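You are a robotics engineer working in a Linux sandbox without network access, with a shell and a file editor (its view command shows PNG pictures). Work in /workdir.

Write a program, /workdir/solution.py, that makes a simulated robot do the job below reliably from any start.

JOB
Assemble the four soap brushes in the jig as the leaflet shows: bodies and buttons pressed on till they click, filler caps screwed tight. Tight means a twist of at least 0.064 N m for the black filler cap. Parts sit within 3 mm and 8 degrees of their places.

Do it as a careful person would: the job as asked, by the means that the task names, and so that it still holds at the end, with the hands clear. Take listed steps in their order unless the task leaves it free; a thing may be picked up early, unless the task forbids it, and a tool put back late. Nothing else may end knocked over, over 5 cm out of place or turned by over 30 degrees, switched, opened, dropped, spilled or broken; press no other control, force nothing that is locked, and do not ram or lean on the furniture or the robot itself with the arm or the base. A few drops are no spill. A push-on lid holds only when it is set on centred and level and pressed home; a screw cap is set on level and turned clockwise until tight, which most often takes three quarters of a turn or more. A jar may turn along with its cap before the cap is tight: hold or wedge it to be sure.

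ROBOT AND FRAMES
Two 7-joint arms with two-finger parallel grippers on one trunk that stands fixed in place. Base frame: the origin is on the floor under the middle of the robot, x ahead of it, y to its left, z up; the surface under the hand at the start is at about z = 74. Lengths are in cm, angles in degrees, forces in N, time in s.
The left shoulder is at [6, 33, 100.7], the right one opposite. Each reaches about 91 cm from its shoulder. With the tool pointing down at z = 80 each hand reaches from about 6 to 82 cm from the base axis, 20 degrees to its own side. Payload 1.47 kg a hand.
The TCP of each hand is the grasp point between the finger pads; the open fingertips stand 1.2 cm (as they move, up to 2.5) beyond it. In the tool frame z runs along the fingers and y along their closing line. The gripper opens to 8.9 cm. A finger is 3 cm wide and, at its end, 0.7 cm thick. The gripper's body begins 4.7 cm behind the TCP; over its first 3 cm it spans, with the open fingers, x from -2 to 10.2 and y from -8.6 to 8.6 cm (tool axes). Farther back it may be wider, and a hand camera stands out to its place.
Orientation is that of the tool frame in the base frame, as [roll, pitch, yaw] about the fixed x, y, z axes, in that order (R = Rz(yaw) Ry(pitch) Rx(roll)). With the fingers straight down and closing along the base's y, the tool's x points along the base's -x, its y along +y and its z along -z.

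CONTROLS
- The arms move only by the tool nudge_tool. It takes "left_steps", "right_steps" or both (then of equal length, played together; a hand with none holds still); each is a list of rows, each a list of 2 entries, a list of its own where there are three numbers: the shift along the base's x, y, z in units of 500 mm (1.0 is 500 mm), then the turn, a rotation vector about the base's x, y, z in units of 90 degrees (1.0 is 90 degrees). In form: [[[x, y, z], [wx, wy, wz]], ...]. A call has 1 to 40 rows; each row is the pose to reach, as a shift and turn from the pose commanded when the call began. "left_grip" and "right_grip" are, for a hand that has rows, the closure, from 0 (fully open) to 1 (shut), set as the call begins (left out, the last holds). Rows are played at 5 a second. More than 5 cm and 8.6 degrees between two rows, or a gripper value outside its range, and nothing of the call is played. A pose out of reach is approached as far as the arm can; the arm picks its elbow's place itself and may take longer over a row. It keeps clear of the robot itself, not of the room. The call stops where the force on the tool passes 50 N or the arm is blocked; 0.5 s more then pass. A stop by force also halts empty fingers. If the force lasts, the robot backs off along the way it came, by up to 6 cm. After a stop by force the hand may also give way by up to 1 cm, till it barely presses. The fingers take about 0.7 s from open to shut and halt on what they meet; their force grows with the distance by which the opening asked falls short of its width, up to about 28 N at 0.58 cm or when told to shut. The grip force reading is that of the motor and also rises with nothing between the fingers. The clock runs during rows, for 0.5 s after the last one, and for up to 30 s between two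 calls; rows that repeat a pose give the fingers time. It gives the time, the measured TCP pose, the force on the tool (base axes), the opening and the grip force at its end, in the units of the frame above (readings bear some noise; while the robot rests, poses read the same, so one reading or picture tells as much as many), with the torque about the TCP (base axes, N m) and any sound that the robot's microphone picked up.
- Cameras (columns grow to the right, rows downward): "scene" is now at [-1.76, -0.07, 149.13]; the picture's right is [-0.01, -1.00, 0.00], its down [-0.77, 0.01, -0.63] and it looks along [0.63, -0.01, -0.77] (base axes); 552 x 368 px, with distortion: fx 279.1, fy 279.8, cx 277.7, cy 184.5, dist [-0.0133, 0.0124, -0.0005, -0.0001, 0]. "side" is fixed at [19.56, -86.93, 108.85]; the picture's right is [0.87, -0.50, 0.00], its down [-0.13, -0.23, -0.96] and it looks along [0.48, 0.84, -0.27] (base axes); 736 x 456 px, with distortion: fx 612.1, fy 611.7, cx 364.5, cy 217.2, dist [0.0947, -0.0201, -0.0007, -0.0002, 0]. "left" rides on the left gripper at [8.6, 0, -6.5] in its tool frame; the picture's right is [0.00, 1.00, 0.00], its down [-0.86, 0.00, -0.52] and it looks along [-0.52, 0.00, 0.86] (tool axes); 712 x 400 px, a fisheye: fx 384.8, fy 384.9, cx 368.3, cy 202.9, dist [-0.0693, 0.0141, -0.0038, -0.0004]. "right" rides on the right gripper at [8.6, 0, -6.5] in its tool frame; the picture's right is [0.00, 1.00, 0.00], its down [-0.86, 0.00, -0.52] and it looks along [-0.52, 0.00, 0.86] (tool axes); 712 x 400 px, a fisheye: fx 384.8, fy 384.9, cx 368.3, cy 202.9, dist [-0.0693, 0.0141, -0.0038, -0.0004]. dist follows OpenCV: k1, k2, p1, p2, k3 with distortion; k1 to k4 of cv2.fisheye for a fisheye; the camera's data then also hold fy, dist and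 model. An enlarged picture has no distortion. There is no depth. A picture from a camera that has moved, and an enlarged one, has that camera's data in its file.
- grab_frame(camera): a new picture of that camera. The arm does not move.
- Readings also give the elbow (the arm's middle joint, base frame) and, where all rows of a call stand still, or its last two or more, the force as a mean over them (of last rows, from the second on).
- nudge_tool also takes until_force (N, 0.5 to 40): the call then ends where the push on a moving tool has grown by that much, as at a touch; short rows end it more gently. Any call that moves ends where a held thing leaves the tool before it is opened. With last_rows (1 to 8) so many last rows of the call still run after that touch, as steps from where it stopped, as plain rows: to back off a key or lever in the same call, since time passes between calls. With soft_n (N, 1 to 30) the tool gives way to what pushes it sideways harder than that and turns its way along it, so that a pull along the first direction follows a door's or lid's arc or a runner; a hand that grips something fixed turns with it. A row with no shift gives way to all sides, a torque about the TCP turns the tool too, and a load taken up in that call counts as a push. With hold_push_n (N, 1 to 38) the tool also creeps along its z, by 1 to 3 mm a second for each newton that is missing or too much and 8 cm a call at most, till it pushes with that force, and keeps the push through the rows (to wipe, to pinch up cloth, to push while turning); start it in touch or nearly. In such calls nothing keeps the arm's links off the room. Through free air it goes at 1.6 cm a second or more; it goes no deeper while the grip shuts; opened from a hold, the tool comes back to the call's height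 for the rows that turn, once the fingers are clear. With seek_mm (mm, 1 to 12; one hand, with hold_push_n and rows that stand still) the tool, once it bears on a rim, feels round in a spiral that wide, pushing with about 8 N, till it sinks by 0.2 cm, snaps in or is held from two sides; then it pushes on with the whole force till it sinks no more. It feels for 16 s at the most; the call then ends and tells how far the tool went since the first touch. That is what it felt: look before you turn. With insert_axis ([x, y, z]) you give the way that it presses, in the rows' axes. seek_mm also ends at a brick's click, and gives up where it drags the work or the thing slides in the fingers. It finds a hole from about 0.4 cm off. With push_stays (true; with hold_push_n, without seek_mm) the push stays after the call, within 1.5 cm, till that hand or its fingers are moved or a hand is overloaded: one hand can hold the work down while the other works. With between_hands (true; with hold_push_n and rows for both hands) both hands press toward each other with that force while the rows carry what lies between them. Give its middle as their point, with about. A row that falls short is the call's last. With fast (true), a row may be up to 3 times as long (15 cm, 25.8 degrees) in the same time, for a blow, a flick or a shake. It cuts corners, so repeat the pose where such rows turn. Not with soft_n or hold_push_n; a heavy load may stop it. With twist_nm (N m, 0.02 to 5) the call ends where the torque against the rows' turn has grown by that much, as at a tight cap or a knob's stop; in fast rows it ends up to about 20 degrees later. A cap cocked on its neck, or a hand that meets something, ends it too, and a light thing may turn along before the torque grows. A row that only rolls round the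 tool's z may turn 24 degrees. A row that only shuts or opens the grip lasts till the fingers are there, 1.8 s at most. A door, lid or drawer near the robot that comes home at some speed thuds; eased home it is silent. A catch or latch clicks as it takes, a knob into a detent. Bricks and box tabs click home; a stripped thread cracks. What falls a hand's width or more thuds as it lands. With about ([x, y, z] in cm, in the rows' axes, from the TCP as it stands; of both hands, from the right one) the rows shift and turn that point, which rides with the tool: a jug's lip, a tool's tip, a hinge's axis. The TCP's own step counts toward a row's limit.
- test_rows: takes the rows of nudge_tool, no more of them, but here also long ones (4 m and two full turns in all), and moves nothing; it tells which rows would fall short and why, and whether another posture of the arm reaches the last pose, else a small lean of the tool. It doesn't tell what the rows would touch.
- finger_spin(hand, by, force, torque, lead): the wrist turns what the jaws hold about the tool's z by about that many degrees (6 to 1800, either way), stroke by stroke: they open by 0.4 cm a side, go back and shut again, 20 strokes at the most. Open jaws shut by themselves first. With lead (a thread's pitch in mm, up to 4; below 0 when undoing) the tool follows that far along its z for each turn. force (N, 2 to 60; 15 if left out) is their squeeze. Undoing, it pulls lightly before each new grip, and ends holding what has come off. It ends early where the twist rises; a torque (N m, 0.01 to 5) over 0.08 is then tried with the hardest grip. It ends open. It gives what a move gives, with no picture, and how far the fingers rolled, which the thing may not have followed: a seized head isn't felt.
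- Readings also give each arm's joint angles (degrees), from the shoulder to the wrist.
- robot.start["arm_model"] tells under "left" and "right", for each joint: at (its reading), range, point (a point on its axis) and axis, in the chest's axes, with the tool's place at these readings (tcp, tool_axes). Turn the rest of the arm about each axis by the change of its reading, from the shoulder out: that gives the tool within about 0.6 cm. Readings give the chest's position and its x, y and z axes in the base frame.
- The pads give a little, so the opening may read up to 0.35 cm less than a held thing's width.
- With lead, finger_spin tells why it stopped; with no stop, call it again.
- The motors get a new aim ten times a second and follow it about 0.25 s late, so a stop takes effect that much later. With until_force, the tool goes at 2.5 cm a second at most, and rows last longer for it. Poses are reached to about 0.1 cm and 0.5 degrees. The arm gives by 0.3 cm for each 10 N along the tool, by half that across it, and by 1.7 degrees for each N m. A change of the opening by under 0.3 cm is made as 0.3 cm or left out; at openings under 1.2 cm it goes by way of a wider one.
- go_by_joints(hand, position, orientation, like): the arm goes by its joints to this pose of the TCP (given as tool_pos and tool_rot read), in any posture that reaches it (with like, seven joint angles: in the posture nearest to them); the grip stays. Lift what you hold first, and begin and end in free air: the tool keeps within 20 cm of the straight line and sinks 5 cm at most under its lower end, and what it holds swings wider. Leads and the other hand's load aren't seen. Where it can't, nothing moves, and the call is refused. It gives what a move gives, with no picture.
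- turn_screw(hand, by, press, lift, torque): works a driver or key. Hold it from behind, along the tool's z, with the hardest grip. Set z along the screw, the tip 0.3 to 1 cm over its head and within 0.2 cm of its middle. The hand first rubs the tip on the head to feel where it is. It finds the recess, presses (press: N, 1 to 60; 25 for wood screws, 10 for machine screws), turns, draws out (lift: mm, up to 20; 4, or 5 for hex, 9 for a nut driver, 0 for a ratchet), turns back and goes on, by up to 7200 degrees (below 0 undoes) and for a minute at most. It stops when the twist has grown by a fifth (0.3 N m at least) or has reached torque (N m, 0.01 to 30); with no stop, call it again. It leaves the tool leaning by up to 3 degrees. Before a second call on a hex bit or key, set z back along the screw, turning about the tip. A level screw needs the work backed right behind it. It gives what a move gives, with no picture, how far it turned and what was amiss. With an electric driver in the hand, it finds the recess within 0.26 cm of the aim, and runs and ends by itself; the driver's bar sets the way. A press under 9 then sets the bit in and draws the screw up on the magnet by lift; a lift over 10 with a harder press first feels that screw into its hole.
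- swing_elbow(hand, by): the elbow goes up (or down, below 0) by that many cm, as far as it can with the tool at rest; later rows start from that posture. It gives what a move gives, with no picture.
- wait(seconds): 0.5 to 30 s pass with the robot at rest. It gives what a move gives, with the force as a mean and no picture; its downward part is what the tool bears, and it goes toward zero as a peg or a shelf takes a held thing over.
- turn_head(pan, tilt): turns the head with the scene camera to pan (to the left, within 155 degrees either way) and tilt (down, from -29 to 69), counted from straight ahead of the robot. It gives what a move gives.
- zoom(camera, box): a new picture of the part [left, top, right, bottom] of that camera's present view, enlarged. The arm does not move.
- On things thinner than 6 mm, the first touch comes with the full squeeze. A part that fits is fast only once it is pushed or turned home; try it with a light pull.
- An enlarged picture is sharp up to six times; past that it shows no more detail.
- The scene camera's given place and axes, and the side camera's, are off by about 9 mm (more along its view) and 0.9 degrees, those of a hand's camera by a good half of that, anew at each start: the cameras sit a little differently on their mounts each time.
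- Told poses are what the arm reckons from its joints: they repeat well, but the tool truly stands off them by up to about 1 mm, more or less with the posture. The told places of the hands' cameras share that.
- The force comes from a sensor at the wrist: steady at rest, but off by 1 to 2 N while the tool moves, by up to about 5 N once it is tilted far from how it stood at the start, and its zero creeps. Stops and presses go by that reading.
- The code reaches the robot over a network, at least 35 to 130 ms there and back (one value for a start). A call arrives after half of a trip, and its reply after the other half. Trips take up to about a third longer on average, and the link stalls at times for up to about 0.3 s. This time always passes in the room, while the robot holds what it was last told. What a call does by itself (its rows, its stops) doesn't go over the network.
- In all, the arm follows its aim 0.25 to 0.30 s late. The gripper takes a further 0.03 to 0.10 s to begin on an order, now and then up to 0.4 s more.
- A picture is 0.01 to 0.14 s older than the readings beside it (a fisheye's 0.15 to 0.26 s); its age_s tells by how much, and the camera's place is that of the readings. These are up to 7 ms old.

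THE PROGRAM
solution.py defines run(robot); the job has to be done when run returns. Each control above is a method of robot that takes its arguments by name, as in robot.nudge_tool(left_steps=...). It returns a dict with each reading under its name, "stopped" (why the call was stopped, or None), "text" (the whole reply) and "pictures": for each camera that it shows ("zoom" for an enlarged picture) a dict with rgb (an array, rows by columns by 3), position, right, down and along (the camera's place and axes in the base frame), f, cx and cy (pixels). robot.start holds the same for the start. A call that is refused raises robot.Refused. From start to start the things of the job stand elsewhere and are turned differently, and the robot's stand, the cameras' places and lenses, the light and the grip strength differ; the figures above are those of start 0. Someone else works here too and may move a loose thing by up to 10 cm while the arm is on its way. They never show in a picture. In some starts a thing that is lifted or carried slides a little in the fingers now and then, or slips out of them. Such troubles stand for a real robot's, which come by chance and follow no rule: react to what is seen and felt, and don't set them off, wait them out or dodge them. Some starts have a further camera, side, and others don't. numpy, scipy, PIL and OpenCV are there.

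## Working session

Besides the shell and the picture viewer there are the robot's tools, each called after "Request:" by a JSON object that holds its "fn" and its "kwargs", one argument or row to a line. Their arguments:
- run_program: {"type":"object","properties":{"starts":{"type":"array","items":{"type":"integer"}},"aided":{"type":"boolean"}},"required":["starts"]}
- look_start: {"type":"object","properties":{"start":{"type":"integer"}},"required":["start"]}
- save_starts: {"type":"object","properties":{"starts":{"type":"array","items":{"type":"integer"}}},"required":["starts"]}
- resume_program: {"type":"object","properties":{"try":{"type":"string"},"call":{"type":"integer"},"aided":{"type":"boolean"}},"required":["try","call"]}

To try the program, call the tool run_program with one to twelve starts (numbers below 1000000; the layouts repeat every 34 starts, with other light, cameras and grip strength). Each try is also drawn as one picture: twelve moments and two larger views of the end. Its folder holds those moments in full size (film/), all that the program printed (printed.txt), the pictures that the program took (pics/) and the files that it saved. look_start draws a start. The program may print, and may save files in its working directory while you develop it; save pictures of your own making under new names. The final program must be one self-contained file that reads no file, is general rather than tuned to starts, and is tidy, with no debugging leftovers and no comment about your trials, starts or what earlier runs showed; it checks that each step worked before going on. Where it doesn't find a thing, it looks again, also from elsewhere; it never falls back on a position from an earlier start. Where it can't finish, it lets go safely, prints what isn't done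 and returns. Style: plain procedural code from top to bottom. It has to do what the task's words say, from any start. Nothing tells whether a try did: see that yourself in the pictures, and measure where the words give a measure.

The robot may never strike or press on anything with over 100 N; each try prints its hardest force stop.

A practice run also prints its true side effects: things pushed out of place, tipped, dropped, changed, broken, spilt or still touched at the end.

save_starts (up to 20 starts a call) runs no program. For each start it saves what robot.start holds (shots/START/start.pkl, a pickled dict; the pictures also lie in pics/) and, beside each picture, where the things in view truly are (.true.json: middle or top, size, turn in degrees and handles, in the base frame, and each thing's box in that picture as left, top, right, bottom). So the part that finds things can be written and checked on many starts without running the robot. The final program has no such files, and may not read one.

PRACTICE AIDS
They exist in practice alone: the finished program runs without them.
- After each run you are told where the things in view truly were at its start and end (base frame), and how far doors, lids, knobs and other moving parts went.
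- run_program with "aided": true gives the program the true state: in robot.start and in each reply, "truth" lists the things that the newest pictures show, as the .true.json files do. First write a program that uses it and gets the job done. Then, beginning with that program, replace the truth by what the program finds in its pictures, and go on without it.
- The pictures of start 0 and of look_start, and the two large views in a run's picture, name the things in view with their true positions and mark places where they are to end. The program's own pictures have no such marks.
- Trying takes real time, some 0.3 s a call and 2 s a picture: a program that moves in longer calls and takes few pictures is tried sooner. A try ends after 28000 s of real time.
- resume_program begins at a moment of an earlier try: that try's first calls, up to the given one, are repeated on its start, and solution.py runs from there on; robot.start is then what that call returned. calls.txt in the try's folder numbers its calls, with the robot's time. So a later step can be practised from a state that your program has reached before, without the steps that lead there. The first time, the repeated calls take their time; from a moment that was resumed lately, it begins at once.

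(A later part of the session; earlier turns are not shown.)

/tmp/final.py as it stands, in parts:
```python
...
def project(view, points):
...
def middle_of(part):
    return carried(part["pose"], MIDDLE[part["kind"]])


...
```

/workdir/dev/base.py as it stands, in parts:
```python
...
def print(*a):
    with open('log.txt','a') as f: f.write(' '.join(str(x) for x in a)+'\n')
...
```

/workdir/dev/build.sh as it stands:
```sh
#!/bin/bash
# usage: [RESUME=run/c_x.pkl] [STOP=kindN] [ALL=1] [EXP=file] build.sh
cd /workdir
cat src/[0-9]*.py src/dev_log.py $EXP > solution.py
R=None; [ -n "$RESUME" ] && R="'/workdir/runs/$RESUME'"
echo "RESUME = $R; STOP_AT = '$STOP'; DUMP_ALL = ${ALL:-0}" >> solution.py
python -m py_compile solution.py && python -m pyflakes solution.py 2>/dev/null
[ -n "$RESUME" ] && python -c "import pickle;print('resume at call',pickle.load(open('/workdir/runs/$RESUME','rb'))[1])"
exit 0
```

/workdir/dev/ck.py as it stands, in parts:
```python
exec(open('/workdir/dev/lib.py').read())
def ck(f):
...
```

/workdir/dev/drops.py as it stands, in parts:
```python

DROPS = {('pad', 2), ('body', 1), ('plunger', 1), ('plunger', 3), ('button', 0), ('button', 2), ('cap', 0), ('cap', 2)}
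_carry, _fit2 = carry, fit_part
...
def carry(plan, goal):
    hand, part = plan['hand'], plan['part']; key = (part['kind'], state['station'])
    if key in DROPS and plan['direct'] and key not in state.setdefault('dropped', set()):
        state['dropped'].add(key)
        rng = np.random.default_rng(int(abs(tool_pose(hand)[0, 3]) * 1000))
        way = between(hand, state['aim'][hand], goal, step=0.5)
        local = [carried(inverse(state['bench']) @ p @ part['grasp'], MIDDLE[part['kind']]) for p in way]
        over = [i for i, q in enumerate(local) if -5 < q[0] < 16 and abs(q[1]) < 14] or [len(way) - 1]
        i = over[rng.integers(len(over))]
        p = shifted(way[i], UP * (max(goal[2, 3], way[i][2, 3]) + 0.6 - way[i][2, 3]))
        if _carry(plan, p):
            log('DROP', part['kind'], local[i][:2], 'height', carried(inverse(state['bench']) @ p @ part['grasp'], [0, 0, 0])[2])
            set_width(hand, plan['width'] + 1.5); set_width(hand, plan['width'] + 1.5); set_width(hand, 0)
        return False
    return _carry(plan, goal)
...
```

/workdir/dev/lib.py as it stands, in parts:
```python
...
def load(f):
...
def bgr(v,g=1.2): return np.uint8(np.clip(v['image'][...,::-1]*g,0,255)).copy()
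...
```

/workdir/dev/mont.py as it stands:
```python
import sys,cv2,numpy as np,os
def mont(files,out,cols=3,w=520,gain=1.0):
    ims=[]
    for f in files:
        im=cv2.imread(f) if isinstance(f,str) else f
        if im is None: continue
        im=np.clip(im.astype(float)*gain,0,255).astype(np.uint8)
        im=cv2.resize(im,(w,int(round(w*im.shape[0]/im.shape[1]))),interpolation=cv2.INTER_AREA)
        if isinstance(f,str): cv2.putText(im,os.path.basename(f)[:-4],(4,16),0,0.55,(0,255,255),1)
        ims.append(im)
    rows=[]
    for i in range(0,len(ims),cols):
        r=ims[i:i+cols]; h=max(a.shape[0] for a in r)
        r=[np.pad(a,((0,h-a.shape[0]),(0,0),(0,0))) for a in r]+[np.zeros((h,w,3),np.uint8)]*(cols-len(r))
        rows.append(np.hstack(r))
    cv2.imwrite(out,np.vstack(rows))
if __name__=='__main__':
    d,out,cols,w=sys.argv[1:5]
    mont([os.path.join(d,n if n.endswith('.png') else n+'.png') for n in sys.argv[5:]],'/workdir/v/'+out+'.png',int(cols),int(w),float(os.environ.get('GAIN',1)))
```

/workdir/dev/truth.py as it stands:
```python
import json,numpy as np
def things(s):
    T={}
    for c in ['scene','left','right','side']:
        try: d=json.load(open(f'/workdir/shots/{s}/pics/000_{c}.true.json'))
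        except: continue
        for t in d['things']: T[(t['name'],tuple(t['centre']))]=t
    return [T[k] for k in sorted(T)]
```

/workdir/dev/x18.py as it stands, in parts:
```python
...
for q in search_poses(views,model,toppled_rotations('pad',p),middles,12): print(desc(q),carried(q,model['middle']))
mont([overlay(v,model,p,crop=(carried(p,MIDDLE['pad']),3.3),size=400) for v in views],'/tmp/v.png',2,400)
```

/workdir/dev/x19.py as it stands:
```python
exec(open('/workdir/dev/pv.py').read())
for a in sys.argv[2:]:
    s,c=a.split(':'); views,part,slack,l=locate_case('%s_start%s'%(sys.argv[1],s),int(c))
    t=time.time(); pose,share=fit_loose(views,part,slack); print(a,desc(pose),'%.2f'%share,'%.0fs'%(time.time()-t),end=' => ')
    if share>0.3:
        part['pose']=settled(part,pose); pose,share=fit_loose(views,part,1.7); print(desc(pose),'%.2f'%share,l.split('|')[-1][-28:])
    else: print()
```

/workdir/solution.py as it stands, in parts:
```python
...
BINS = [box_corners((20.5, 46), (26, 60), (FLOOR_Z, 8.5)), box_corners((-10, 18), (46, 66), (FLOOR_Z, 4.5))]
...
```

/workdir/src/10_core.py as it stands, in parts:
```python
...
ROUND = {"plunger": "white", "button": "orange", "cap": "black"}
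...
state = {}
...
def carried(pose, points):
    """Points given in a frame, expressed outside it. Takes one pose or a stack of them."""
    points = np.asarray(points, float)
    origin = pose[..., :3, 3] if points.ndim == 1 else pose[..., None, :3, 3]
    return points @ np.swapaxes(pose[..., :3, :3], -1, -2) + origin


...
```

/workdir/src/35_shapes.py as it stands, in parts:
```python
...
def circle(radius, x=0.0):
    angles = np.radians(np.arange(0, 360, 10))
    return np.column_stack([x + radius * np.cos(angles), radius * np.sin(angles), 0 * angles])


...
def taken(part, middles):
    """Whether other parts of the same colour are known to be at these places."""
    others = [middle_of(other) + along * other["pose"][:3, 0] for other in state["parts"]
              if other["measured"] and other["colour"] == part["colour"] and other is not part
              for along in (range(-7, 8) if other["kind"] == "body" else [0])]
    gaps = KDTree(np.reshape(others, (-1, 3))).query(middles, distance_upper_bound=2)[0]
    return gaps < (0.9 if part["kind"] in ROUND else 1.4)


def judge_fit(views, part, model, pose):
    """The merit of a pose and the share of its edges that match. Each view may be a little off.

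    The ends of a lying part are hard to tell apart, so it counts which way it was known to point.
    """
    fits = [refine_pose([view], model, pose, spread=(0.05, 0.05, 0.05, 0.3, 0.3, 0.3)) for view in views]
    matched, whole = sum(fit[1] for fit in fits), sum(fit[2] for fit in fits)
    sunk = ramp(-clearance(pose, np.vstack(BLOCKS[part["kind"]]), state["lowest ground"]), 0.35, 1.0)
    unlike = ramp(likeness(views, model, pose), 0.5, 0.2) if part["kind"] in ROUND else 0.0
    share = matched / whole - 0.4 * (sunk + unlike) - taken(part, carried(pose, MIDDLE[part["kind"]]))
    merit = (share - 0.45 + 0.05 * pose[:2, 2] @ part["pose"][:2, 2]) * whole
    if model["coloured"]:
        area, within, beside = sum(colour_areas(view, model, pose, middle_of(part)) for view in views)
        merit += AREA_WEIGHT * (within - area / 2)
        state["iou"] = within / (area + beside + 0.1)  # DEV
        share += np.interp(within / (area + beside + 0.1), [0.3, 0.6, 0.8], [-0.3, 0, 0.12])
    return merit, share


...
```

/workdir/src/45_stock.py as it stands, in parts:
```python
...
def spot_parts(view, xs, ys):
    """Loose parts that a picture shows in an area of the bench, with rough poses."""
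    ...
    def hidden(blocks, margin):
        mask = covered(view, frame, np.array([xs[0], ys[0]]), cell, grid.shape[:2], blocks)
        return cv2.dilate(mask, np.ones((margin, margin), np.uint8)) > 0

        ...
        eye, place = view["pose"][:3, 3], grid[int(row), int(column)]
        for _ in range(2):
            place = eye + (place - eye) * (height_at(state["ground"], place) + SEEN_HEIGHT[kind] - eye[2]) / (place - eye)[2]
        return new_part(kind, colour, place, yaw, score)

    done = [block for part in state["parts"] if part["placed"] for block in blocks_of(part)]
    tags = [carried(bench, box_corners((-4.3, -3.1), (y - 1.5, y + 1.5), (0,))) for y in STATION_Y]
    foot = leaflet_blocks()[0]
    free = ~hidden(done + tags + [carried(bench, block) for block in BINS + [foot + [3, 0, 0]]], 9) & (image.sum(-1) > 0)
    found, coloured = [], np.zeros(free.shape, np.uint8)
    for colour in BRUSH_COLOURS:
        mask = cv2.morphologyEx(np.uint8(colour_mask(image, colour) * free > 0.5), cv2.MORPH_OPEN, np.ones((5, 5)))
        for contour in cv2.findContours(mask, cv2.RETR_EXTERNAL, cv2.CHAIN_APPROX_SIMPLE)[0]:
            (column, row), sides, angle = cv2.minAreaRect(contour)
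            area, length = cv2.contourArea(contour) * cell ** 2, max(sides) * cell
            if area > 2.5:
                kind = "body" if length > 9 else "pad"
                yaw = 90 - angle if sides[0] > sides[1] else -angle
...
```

```bash
cd /workdir && python - <<'E'
def sub(p,old,new):
    s=open(p).read(); assert s.count(old)==1,(p,old,s.count(old)); open(p,'w').write(s.replace(old,new))
P='src/35_shapes.py'
sub(P,'''    return gaps < (0.9 if part["kind"] in ROUND else 1.4)''','''    return gaps < (1.8 if part["kind"] == "pad" else 0.9)''')
sub(P,'''[0.3, 0.6, 0.8], [-0.3, 0, 0.12])''','''[0, 0.6, 0.8], [-0.6, 0, 0.12])''')
E
(python dev/x19.py 021 4:301 4:309 4:337 > /tmp/o1 &  python dev/x19.py 021 17:334 17:380 4:286 > /tmp/o2; wait; cat /tmp/o1 /tmp/o2); for s in 0 2 3 4 5 7 9 11 12 15 17 21; do grep -E "SHORT|BLOCKED|WOUND|REFUSED|NO WAY|CARRY|NOT SEATED|STOP |leaflet" runs/021_start$s/log.txt | grep -v "the push on\|held thing left" | cut -c8-170 | sed "s/^/$s /" | head -14; done
```

```text
4:301 [55.68 40.61 76.72] tilt 64.8 dir -91 yaw -0.6 0.45 24s => [55.81 40.61 76.68] tilt 64.2 dir -91 yaw -0.4 0.45   -0.67] true tilt 0 yaw 0.0
4:309 [55.4  38.85 76.43] tilt 47.6 dir 90 yaw 0.4 0.35 36s => [55.91 38.86 76.43] tilt 47.9 dir 90 yaw 0.2 0.41 3 -1.03] true tilt 0 yaw 0.0
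4:337 [56.12 24.33 79.62] tilt 174.8 dir 96 yaw -0.4 0.19 25s => 
17:334 [56.04 19.57 79.57] tilt 179.0 dir -74 yaw 0.0 0.03 23s => 
17:380 [56.48 33.9  77.04] tilt 63.2 dir 90 yaw -0.1 0.51 13s => [56.48 33.9  77.03] tilt 63.1 dir 90 yaw -0.1 0.50 0.95] true tilt 0 yaw -180.0
4:286 [42.73 -1.88 77.39] tilt 168.5 dir 166 yaw -85.1 0.38 25s => [42.34 -1.75 76.86] tilt 179.4 dir -138 yaw -88.5 0.92 0.78] true tilt 180 yaw 91.0
0 #40 leaflet -20.80 0.28
0 #543       STOP nudge_tool stopped in row 4 (right hand): the force on the tool changed by as much as was asked; the commanded pose now lies on the row's line, as 
0 #1508 NOT SEATED
2 #40 leaflet -20.10 0.40
3 #40 leaflet -20.60 0.42
4 #40 leaflet -27.50 0.27
4 #777       STOP nudge_tool stopped in row 7 (left hand): the torque grew by the amount asked; the commanded pose is now the measured one
5 #40 leaflet -20.90 0.50
5 #830       STOP nudge_tool stopped in row 8 (right hand): the torque grew by the amount asked; the commanded pose is now the measured one
7 #40 leaflet -24.10 0.28
9 #40 leaflet -20.40 0.27
11 #40 leaflet -22.80 0.28
12 #40 leaflet -40.00 0.45
15 #40 leaflet -18.60 0.46
17 #40 leaflet -18.60 0.35
17 #50       SHORT [-5.41 10.67  0.99] [ -23.72    9.72 -104.74] [ -14.8 -115.6  -85.1  181.2  -73.6  102.7  -11.8]
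17 #50 WOUND UP left False [25.76 33.41 80.9 ] [ -14.8 -115.6  -85.1  181.2  -73.6  102.7  -11.8]
17 #62 WOUND UP left False [18.71 47.18 80.9 ] [-11.1 -69.9 -86.8 165.9 -43.4  69.  -93.4]
17 #68       SHORT [-4.28 11.58  0.99] [ -22.84   11.82 -106.26] [ -11.9 -115.5  -84.9  181.1  -71.9  103.3  -15.7]
17 #70       SHORT [-4.27 11.46  1.07] [ -23.45   11.84 -105.26] [ -10.9 -115.2  -84.   181.1  -71.3  103.2  -13.9]
17 #72 WOUND UP left False [62.66 34.79 93.34] [121.5 -61.4 -89.8  92.2 -61.5  89.1  35.1]
17 #763       STOP nudge_tool stopped in row 7 (left hand): the torque grew by the amount asked; the commanded pose is now the measured one
21 #40 leaflet -19.70 0.33
21 #46       SHORT [-4.69 11.29  0.99] [ -23.22   11.17 -105.29] [ -12.4 -115.6  -85.1  181.1  -72.9  103.1  -13.5]
21 #46 WOUND UP left False [25.36 31.91 80.88] [ -12.4 -115.6  -85.1  181.1  -72.9  103.1  -13.5]
21 #125 WOUND UP right False [ 18.77 -46.91  80.88] [ -71.6   18.6  -15.1  145.  -146.5  -52.4    9.2]
21 #131       SHORT [ -4.25 -11.71   1.05] [ 22.33  12.05 108.16] [ -12.5 -115.7  -85.1  181.   -71.   103.8  -18.7]
21 #131 WOUND UP right False [ 24.74 -30.7   80.88] [ -12.5 -115.7  -85.1  181.   -71.   103.8  -18.7]
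21 #143 WOUND UP right False [ 18.28 -48.55  80.88] [-13.3 -66.7 -86.6 165.4 -41.3  65.7 -94. ]
21 #149       SHORT [ -5.11 -10.64   0.98] [ 24.03  10.46 104.47] [ -12.  -115.3  -84.6  181.   -73.6  102.6  -10.3]
21 #151       SHORT [ -5.13 -10.6    1.07] [ 24.21  10.23 103.6 ] [ -12.2 -115.3  -84.2  181.2  -73.2  102.5   -9.6]
21 #153 WOUND UP right False [ 61.63 -41.67  84.74] [113.3 -73.6 -90.5  98.  -73.8  87.7  39.8]
```

```bash
cd /workdir && for s in 17 21; do sed -n '/leaflet/,/CHECKPOINT pad0/p' runs/021_start$s/log.txt | grep -Ev "mount|dump" | cut -c8-150 | grep -vE "share 0\.[6-9]" | head -50; done; python - <<'E'
exec(open('/workdir/dev/lib.py').read())
ims=[]
for s in (17,21):
  for n in (1,2):
    D=load('/workdir/runs/021_start%d/d00%d_survey.pkl'%(s,n)); v=D['views'][0]; im=bgr(v)
    for p in spot_parts(v,D['xs'],D['ys']):
        q=project(v,middle_of(p)); cv2.circle(im,(int(q[0]),int(q[1])),10,(0,0,255),1); cv2.putText(im,'%s%.1f'%(p['kind'][:2],p['score']),(int(q[0])+8,int(q[1])),0,0.4,(0,255,255),1)
    c=project(v,carried(state['bench'],[[D['xs'][0],D['ys'][0],-0.5],[D['xs'][1],D['ys'][0],-0.5],[D['xs'][1],D['ys'][1],-0.5],[D['xs'][0],D['ys'][1],-0.5]]))
    cv2.polylines(im,[np.int32(c)],True,(0,255,0),1); ims.append(im)
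mont(ims,'/tmp/v.png',2,900)
E
```

```text
#40 leaflet -18.60 0.35
#42 survey [('pad', 4), ('body', 4), ('plunger', 15), ('button', 4), ('cap', 8)]
#43       swing left [59.93 24.87 94.08] [  7.3  15.5   1.3 101.7  -0.1  62.8   8.8]
#47    stage 5 139.71 0.92 [56.03 46.72 74.88] tilt 0.8 dir -82 yaw -0.2
#50       SHORT [-5.41 10.67  0.99] [ -23.72    9.72 -104.74] [ -14.8 -115.6  -85.1  181.2  -73.6  102.7  -11.8]
#50 WOUND UP left False [25.76 33.41 80.9 ] [ -14.8 -115.6  -85.1  181.2  -73.6  102.7  -11.8]
#52       swing left [ 34.02  47.86 102.99] [-31.2 -39.6  -0.4 143.    5.5  68.1 -33.4]
#53       swing left [59.98 24.82 94.03] [  8.4  15.6   0.2 101.7   0.   62.5   8.6]
#55    stage 5 -9.10 -0.08 [20.93 43.51 77.46] tilt 101.8 dir 0 yaw 178.9
#55 locate plunger white left [23.88 42.15 75.19] 1.70 -> [20.93 43.51 77.46] tilt 101.8 dir 0 yaw 178.9 share -0.08 | err [-17.6   66.91   2.0
#57    stage 5 -15.35 -0.15 [22.61 42.12 76.16] tilt 94.7 dir 94 yaw 4.5
#57 locate plunger white left [23.88 42.15 75.19] 1.70 -> [22.61 42.12 76.16] tilt 94.7 dir 94 yaw 4.5 share -0.15 | err [-17.17  66.72   0.86]
#61    stage 5 130.26 0.91 [56.03 40.75 74.96] tilt 0.3 dir 123 yaw -0.1
#62 WOUND UP left False [18.71 47.18 80.9 ] [-11.1 -69.9 -86.8 165.9 -43.4  69.  -93.4]
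#64       swing left [ 33.99  47.85 102.99] [-31.4 -39.7  -0.2 143.1   5.7  68.1 -33.4]
#65       swing left [60.01 24.64 94.02] [  7.9  15.8   1.  101.5  -0.6  62.7   9.2]
#68       SHORT [-4.28 11.58  0.99] [ -22.84   11.82 -106.26] [ -11.9 -115.5  -84.9  181.1  -71.9  103.3  -15.7]
#69    stage 5 -4.01 0.18 [22.43 40.89 78.23] tilt 175.8 dir -91 yaw -58.9
#69 locate plunger white left [23.99 39.96 75.19] 1.70 -> [22.43 40.89 78.23] tilt 175.8 dir -91 yaw -58.9 share 0.18 | err [-17.27  64.2    1.
#70       SHORT [-4.27 11.46  1.07] [ -23.45   11.84 -105.26] [ -10.9 -115.2  -84.   181.1  -71.3  103.2  -13.9]
#71    stage 5 -4.31 0.27 [22.62 40.63 76.28] tilt 157.9 dir 136 yaw -1.1
#71 locate plunger white left [23.99 39.96 75.19] 1.70 -> [22.62 40.63 76.28] tilt 157.9 dir 136 yaw -1.1 share 0.27 | err [-17.4   64.34  -0.0
#72 WOUND UP left False [62.66 34.79 93.34] [121.5 -61.4 -89.8  92.2 -61.5  89.1  35.1]
#74       swing left [ 34.04  47.87 102.95] [-31.6 -39.5   0.1 143.1   5.7  68.  -33.3]
#75       swing left [60.03 24.68 93.96] [  8.3  15.9   0.6 101.3  -0.2  62.8   9. ]
#79    stage 5 141.14 0.97 [56.02 34.74 74.97] tilt 0.2 dir -104 yaw -0.2
#83    stage 5 135.51 0.95 [56.04 28.74 75.02] tilt 0.1 dir -161 yaw -0.1
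#87    stage 5 41.39 1.05 [75.31 -3.89 74.4 ] tilt 17.8 dir -26 yaw 65.2
#87 locate pad blue left [76.04 -4.16 75.84] 1.70 -> [75.31 -3.89 74.4 ] tilt 17.8 dir -26 yaw 65.2 share 1.05 | err [-0.03  0.04 -0.06] true t
#89       swing left [ 33.94  47.86 103.  ] [-31.3 -39.8  -0.2 143.1   5.6  68.2 -33.2]
#90       swing right [ 60.04 -24.83  93.96] [  8.5  15.9   0.1 101.3   0.   62.9   8.5]
#94    stage 5 8.14 0.92 [42.   -8.18 73.97] tilt 0.7 dir -6 yaw 8.1
#98    stage 5 7.70 0.85 [ 32.89 -11.14  74.04] tilt 2.1 dir -64 yaw -40.1
#102    stage 5 6.82 0.81 [ 50.65 -11.7   74.92] tilt 4.2 dir -100 yaw -12.7
#106    stage 5 4.28 0.71 [ 63.99 -13.07  77.34] tilt 179.7 dir 62 yaw -172.7
#110    stage 5 6.75 0.85 [ 58.69 -14.87  74.92] tilt 5.3 dir 10 yaw 7.4
#114    stage 5 6.93 0.81 [ 54.66 -19.33  74.95] tilt 2.1 dir -141 yaw 11.9
#118    stage 5 5.85 0.78 [ 59.42 -20.15  74.97] tilt 0.7 dir 64 yaw -174.0
#122    stage 5 6.47 0.84 [ 49.31 -20.29  74.56] tilt 30.6 dir -177 yaw -162.8
#126    stage 5 42.74 1.06 [ 74.14 -21.73  74.47] tilt 18.1 dir 0 yaw 83.3
#126 locate pad yellow right [ 75.26 -21.86  75.84] 1.70 -> [ 74.14 -21.73  74.47] tilt 18.1 dir 0 yaw 83.3 share 1.06 | err [-0.06 -0.13 -0.1 
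#130    stage 5 38.41 1.00 [ 68.16 -22.02  74.81] tilt 1.4 dir 124 yaw 29.5
#130 locate pad pink right [ 68.12 -21.88  76.74] 1.70 -> [ 68.16 -22.02  74.81] tilt 1.4 dir 124 yaw 29.5 share 1.00 | err [ 0.05 -0.1  -0.09]
#134    stage 5 7.51 0.87 [ 39.66 -23.52  74.05] tilt 0.8 dir -3 yaw -1.2
#138    stage 5 7.62 0.88 [ 54.52 -32.5   74.98] tilt 0.5 dir -15 yaw 164.4
#142    stage 5 34.99 0.98 [ 71.93 -33.11  74.69] tilt 16.8 dir -91 yaw 94.0
#146    stage 5 8.45 0.75 [ 64.73 -35.83  75.52] tilt 175.2 dir -147 yaw -52.0
#150    stage 5 7.08 0.82 [ 50.03 -30.64  75.  ] tilt 0.9 dir -17 yaw 2.1
#150 CHECKPOINT pad0 call 150 real 606 pics 64
#40 leaflet -19.70 0.33
#42 survey [('pad', 5), ('body', 4), ('plunger', 11), ('button', 4), ('cap', 7)]
#43       swing left [60.03 24.65 94.02] [  7.9  15.9   0.9 101.2  -0.1  62.9   8.9]
#46       SHORT [-4.69 11.29  0.99] [ -23.22   11.17 -105.29] [ -12.4 -115.6  -85.1  181.1  -72.9  103.1  -13.5]
#46 WOUND UP left False [25.36 31.91 80.88] [ -12.4 -115.6  -85.1  181.1  -72.9  103.1  -13.5]
#48       swing left [ 34.02  47.87 102.95] [-31.2 -39.5  -0.2 143.    5.4  68.1 -33.3]
#49       swing left [60.02 24.63 93.94] [  8.1  16.    0.8 101.2  -0.3  63.    9. ]
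#51    stage 5 -5.86 0.10 [22.51 42.56 77.99] tilt 151.0 dir -103 yaw -5.7
#51 locate plunger white left [24.08 40.76 75.17] 1.70 -> [22.51 42.56 77.99] tilt 151.0 dir -103 yaw -5.7 share 0.10 | err [-24.13  55.89   2.
#53    stage 5 -8.69 0.05 [22.79 41.06 77.29] tilt 160.9 dir 100 yaw 0.7
#53 locate plunger white left [24.08 40.76 75.17] 1.70 -> [22.79 41.06 77.29] tilt 160.9 dir 100 yaw 0.7 share 0.05 | err [-23.77  55.34   1.56
#57    stage 5 140.91 0.98 [56.   36.71 75.01] tilt 0.6 dir -137 yaw -0.2
#61    stage 5 144.97 0.98 [48.7  31.82 74.61] tilt 17.9 dir 180 yaw -85.7
#65    stage 5 140.30 0.98 [55.95 24.76 74.92] tilt 1.5 dir -95 yaw -0.1
#69    stage 5 141.07 0.96 [55.99 18.75 74.97] tilt 1.2 dir -101 yaw -0.1
#73    stage 5 40.65 1.02 [76.18  3.33 73.85] tilt 1.2 dir -28 yaw 103.7
#73 locate pad blue left [75.92  3.39 75.82] 1.70 -> [76.18  3.33 73.85] tilt 1.2 dir -28 yaw 103.7 share 1.02 | err [-0.09 -0.08 -0.15] true t
#75       swing left [ 33.95  47.87 102.98] [-31.5 -39.6  -0.1 143.1   5.6  68.1 -33.1]
#76       swing right [ 60.04 -24.96  93.98] [  7.7  15.7   0.8 101.6  -0.3  62.6   8.7]
#80    stage 5 6.90 0.85 [ 47.69 -13.96  74.52] tilt 89.9 dir 178 yaw 86.9
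#84    stage 5 7.61 0.85 [ 37.55 -18.67  74.02] tilt 1.0 dir -123 yaw -6.9
#88    stage 5 6.82 0.81 [ 56.94 -21.75  74.95] tilt 1.5 dir -115 yaw -8.3
#92    stage 5 7.53 0.89 [ 48.34 -23.83  73.93] tilt 1.1 dir -44 yaw 0.3
#96    stage 5 7.96 0.91 [ 52.65 -24.05  74.89] tilt 1.8 dir 19 yaw -4.3
#100    stage 5 4.42 0.70 [ 62.55 -25.98  75.01] tilt 4.4 dir 74 yaw 170.0
#104    stage 5 41.70 1.02 [ 74.7  -26.49  74.41] tilt 12.9 dir -2 yaw 113.7
#104 locate pad green right [ 75.24 -26.44  75.82] 1.70 -> [ 74.7  -26.49  74.41] tilt 12.9 dir -2 yaw 113.7 share 1.02 | err [-0.01 -0.1  -0.1
#108    stage 5 7.04 0.82 [ 51.24 -29.73  74.93] tilt 1.8 dir -82 yaw -3.8
#112    stage 5 7.55 0.89 [ 57.77 -31.66  74.8 ] tilt 3.5 dir -7 yaw 10.1
#116    stage 5 37.08 0.96 [ 67.13 -32.05  74.68] tilt 1.7 dir 119 yaw 3.1
#120    stage 5 7.72 0.88 [ 46.08 -33.71  73.98] tilt 0.1 dir -80 yaw 8.1
#124    stage 5 40.84 1.03 [ 73.36 -34.34  74.71] tilt 20.4 dir -0 yaw 1.8
#124 locate pad pink right [ 74.55 -34.4   75.82] 1.70 -> [ 73.36 -34.34  74.71] tilt 20.4 dir -0 yaw 1.8 share 1.03 | err [-0.09 -0.04 -0.08] 
#125 WOUND UP right False [ 18.77 -46.91  80.88] [ -71.6   18.6  -15.1  145.  -146.5  -52.4    9.2]
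#127       swing right [ 34.04 -47.87 102.97] [-30.9 -39.5  -0.6 143.    5.4  68.  -32.9]
#128       swing right [ 60.07 -24.66  93.99] [  8.2  15.8   0.6 101.4  -0.2  62.7   8.9]
#131       SHORT [ -4.25 -11.71   1.05] [ 22.33  12.05 108.16] [ -12.5 -115.7  -85.1  181.   -71.   103.8  -18.7]
#131 WOUND UP right False [ 24.74 -30.7   80.88] [ -12.5 -115.7  -85.1  181.   -71.   103.8  -18.7]
#133       swing right [ 34.05 -47.86 102.96] [-31.  -39.6  -0.3 143.2   5.2  67.8 -33. ]
#134       swing right [ 60.07 -24.59  93.96] [  8.   16.    0.9 101.1  -0.2  63.    8.9]
#136    stage 5 -4.49 0.18 [ 22.27 -38.99  77.3 ] tilt 140.6 dir 97 yaw -6.0
#136 locate plunger white right [ 23.93 -39.6   75.17] 1.70 -> [ 22.27 -38.99  77.3 ] tilt 140.6 dir 97 yaw -6.0 share 0.18 | err [-23.92  -4.5
#138    stage 5 -4.17 0.29 [ 22.25 -40.51  77.12] tilt 98.5 dir 91 yaw 1.1
#138 locate plunger white right [ 23.93 -39.6   75.17] 1.70 -> [ 22.25 -40.51  77.12] tilt 98.5 dir 91 yaw 1.1 share 0.29 | err [-23.87  -5.63 
#142    stage 5 8.15 0.92 [ 42.77 -39.9   73.92] tilt 1.2 dir -127 yaw 178.4
#143 WOUND UP right False [ 18.28 -48.55  80.88] [-13.3 -66.7 -86.6 165.4 -41.3  65.7 -94. ]
#145       swing right [ 34.03 -47.86 102.95] [-31.  -39.7  -0.2 143.2   5.2  67.9 -32.8]
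#146       swing right [ 59.97 -24.93  94.06] [  8.3  15.7   0.2 101.5  -0.2  62.9   8.7]
#149       SHORT [ -5.11 -10.64   0.98] [ 24.03  10.46 104.47] [ -12.  -115.3  -84.6  181.   -73.6  102.6  -10.3]
#150    stage 5 -1.92 0.34 [ 22.85 -43.48  76.83] tilt 89.7 dir 90 yaw 0.0
```

View /tmp/v.png

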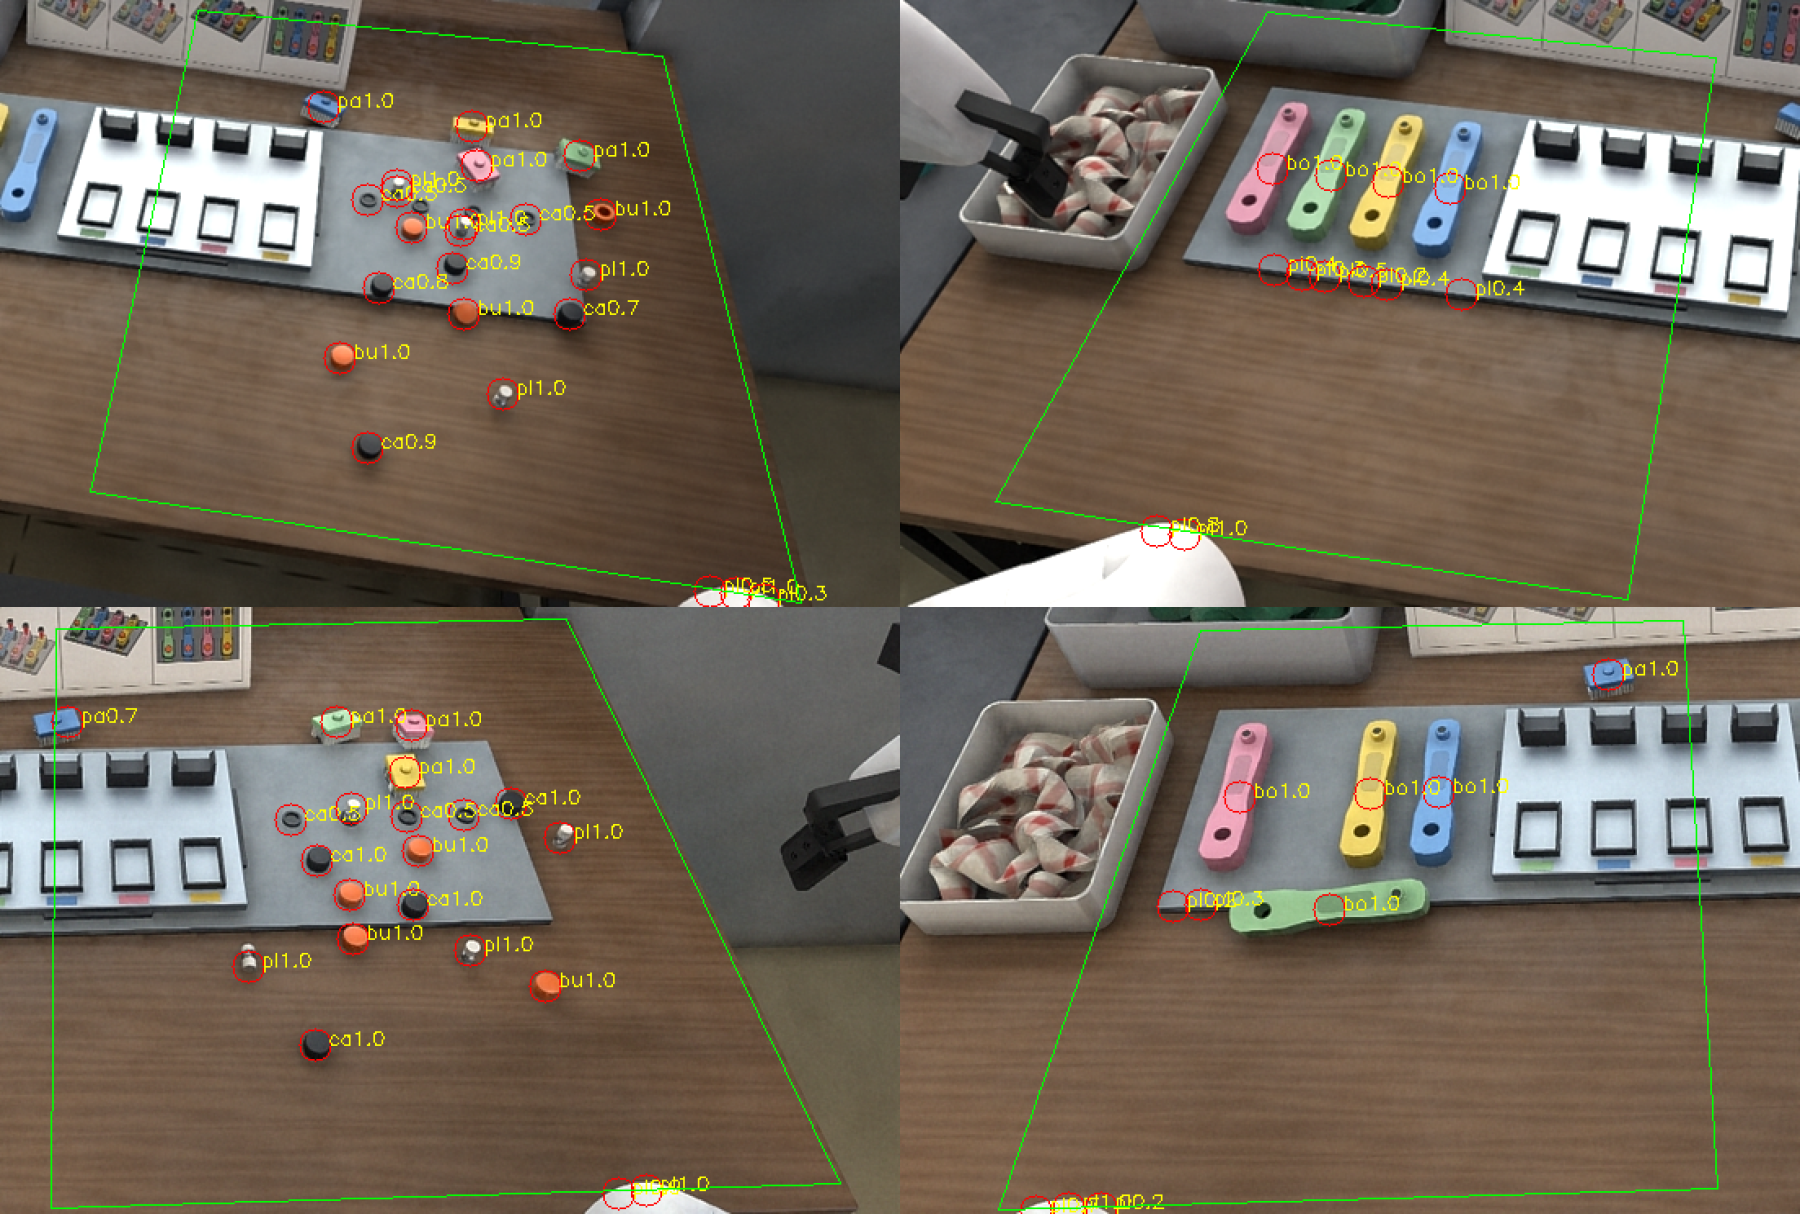

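```bash
cd /workdir && python - <<'E'
def sub(p,old,new):
    s=open(p).read(); assert s.count(old)==1,(p,old,s.count(old)); open(p,'w').write(s.replace(old,new))
P='src/45_stock.py'
sub(P,'''    free = ~hidden(done + tags + [carried(bench, block) for block in BINS + [foot + [3, 0, 0]]], 9) & (image.sum(-1) > 0)
''','''    fixtures = [carried(bench, block) for block in BINS + [foot + [3, 0, 0]]]
    behind_shoulder = (grid[..., 0] < 27.5) & (np.abs(grid[..., 1]) > 25)
    free = ~hidden(done + tags + fixtures, 9) & ~behind_shoulder & (image.sum(-1) > 0)
''')
s=open('dev/drops.py').read()
s=s.replace("""        over = [i for i, q in enumerate(local) if -5 < q[0] < 16 and abs(q[1]) < 14] or [len(way) - 1]
""","""        over = range(int(len(way) * (0.15 if part['kind'] == 'body' else 0.45)), len(way))
""").replace("DROPS = {('pad', 2), ('body', 1), ('plunger', 1), ('plunger', 3), ('button', 0), ('button', 2), ('cap', 0), ('cap', 2)}","DROPS = {('pad', 0), ('pad', 2), ('body', 0), ('body', 2), ('body', 3), ('plunger', 1), ('button', 0), ('button', 2), ('cap', 1)}")
open('dev/drops.py','w').write(s)
E
cat dev/tri2.py; python - <<'E'
exec(open('/workdir/dev/lib.py').read())
for s in (17,21):
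  for n in (1,2):
    D=load('/workdir/runs/021_start%d/d00%d_survey.pkl'%(s,n)); print([(p['kind'][:2],round(middle_of(p)[0])) for p in spot_parts(D['views'][0],D['xs'],D['ys']) if middle_of(p)[0]<36])
E
cp -r src dev/src_022; EXP=dev/drops.py dev/build.sh; tail -1 solution.py
```

```text
import sys,glob,re
for d in sorted(glob.glob('/workdir/runs/%s_*'%sys.argv[1]),key=lambda d:int(d.split('start')[1])):
    L=open(d+'/log.txt').read().split('\n'); out=[]; cur=None
    for l in L:
        if 'CHECKPOINT' in l: cur=dict(name=l.split()[3],drop='',c={},t=int(l.split()[1][1:]))
        if cur is None: continue
        if ' DROP ' in l: cur['drop']=' drop@'+','.join('%.0f'%float(x) for x in re.search(r'\[(.*)\]',l).group(1).split())
        for k in ('LOST','GRIP FAILED','SET DOWN','NO PLAN','NO WAY','NOT SEATED','CARRY','Traceback',' PLAN '):
            if k in l and not (k==' PLAN ' and 'NO PLAN' in l): cur['c'][k.strip()]=cur['c'].get(k.strip(),0)+1
        if 'RESULT' in l:
            ok=l.endswith('True')
            if not ok or cur['drop'] or set(cur['c'])-{'PLAN','SET DOWN'}:
                out.append('%s%s %s %s'%(cur['name'],cur['drop'],'ok' if ok else 'FAIL',','.join('%s%d'%(''.join(w[0] for w in k.split()),v) for k,v in cur['c'].items())))
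    print(d.split('_')[-1],L[-2][-25:],'|',' | '.join(out))
[('ca', 33)]
[]
[]
[]
RESUME = None; STOP_AT = ''; DUMP_ALL = 0
```

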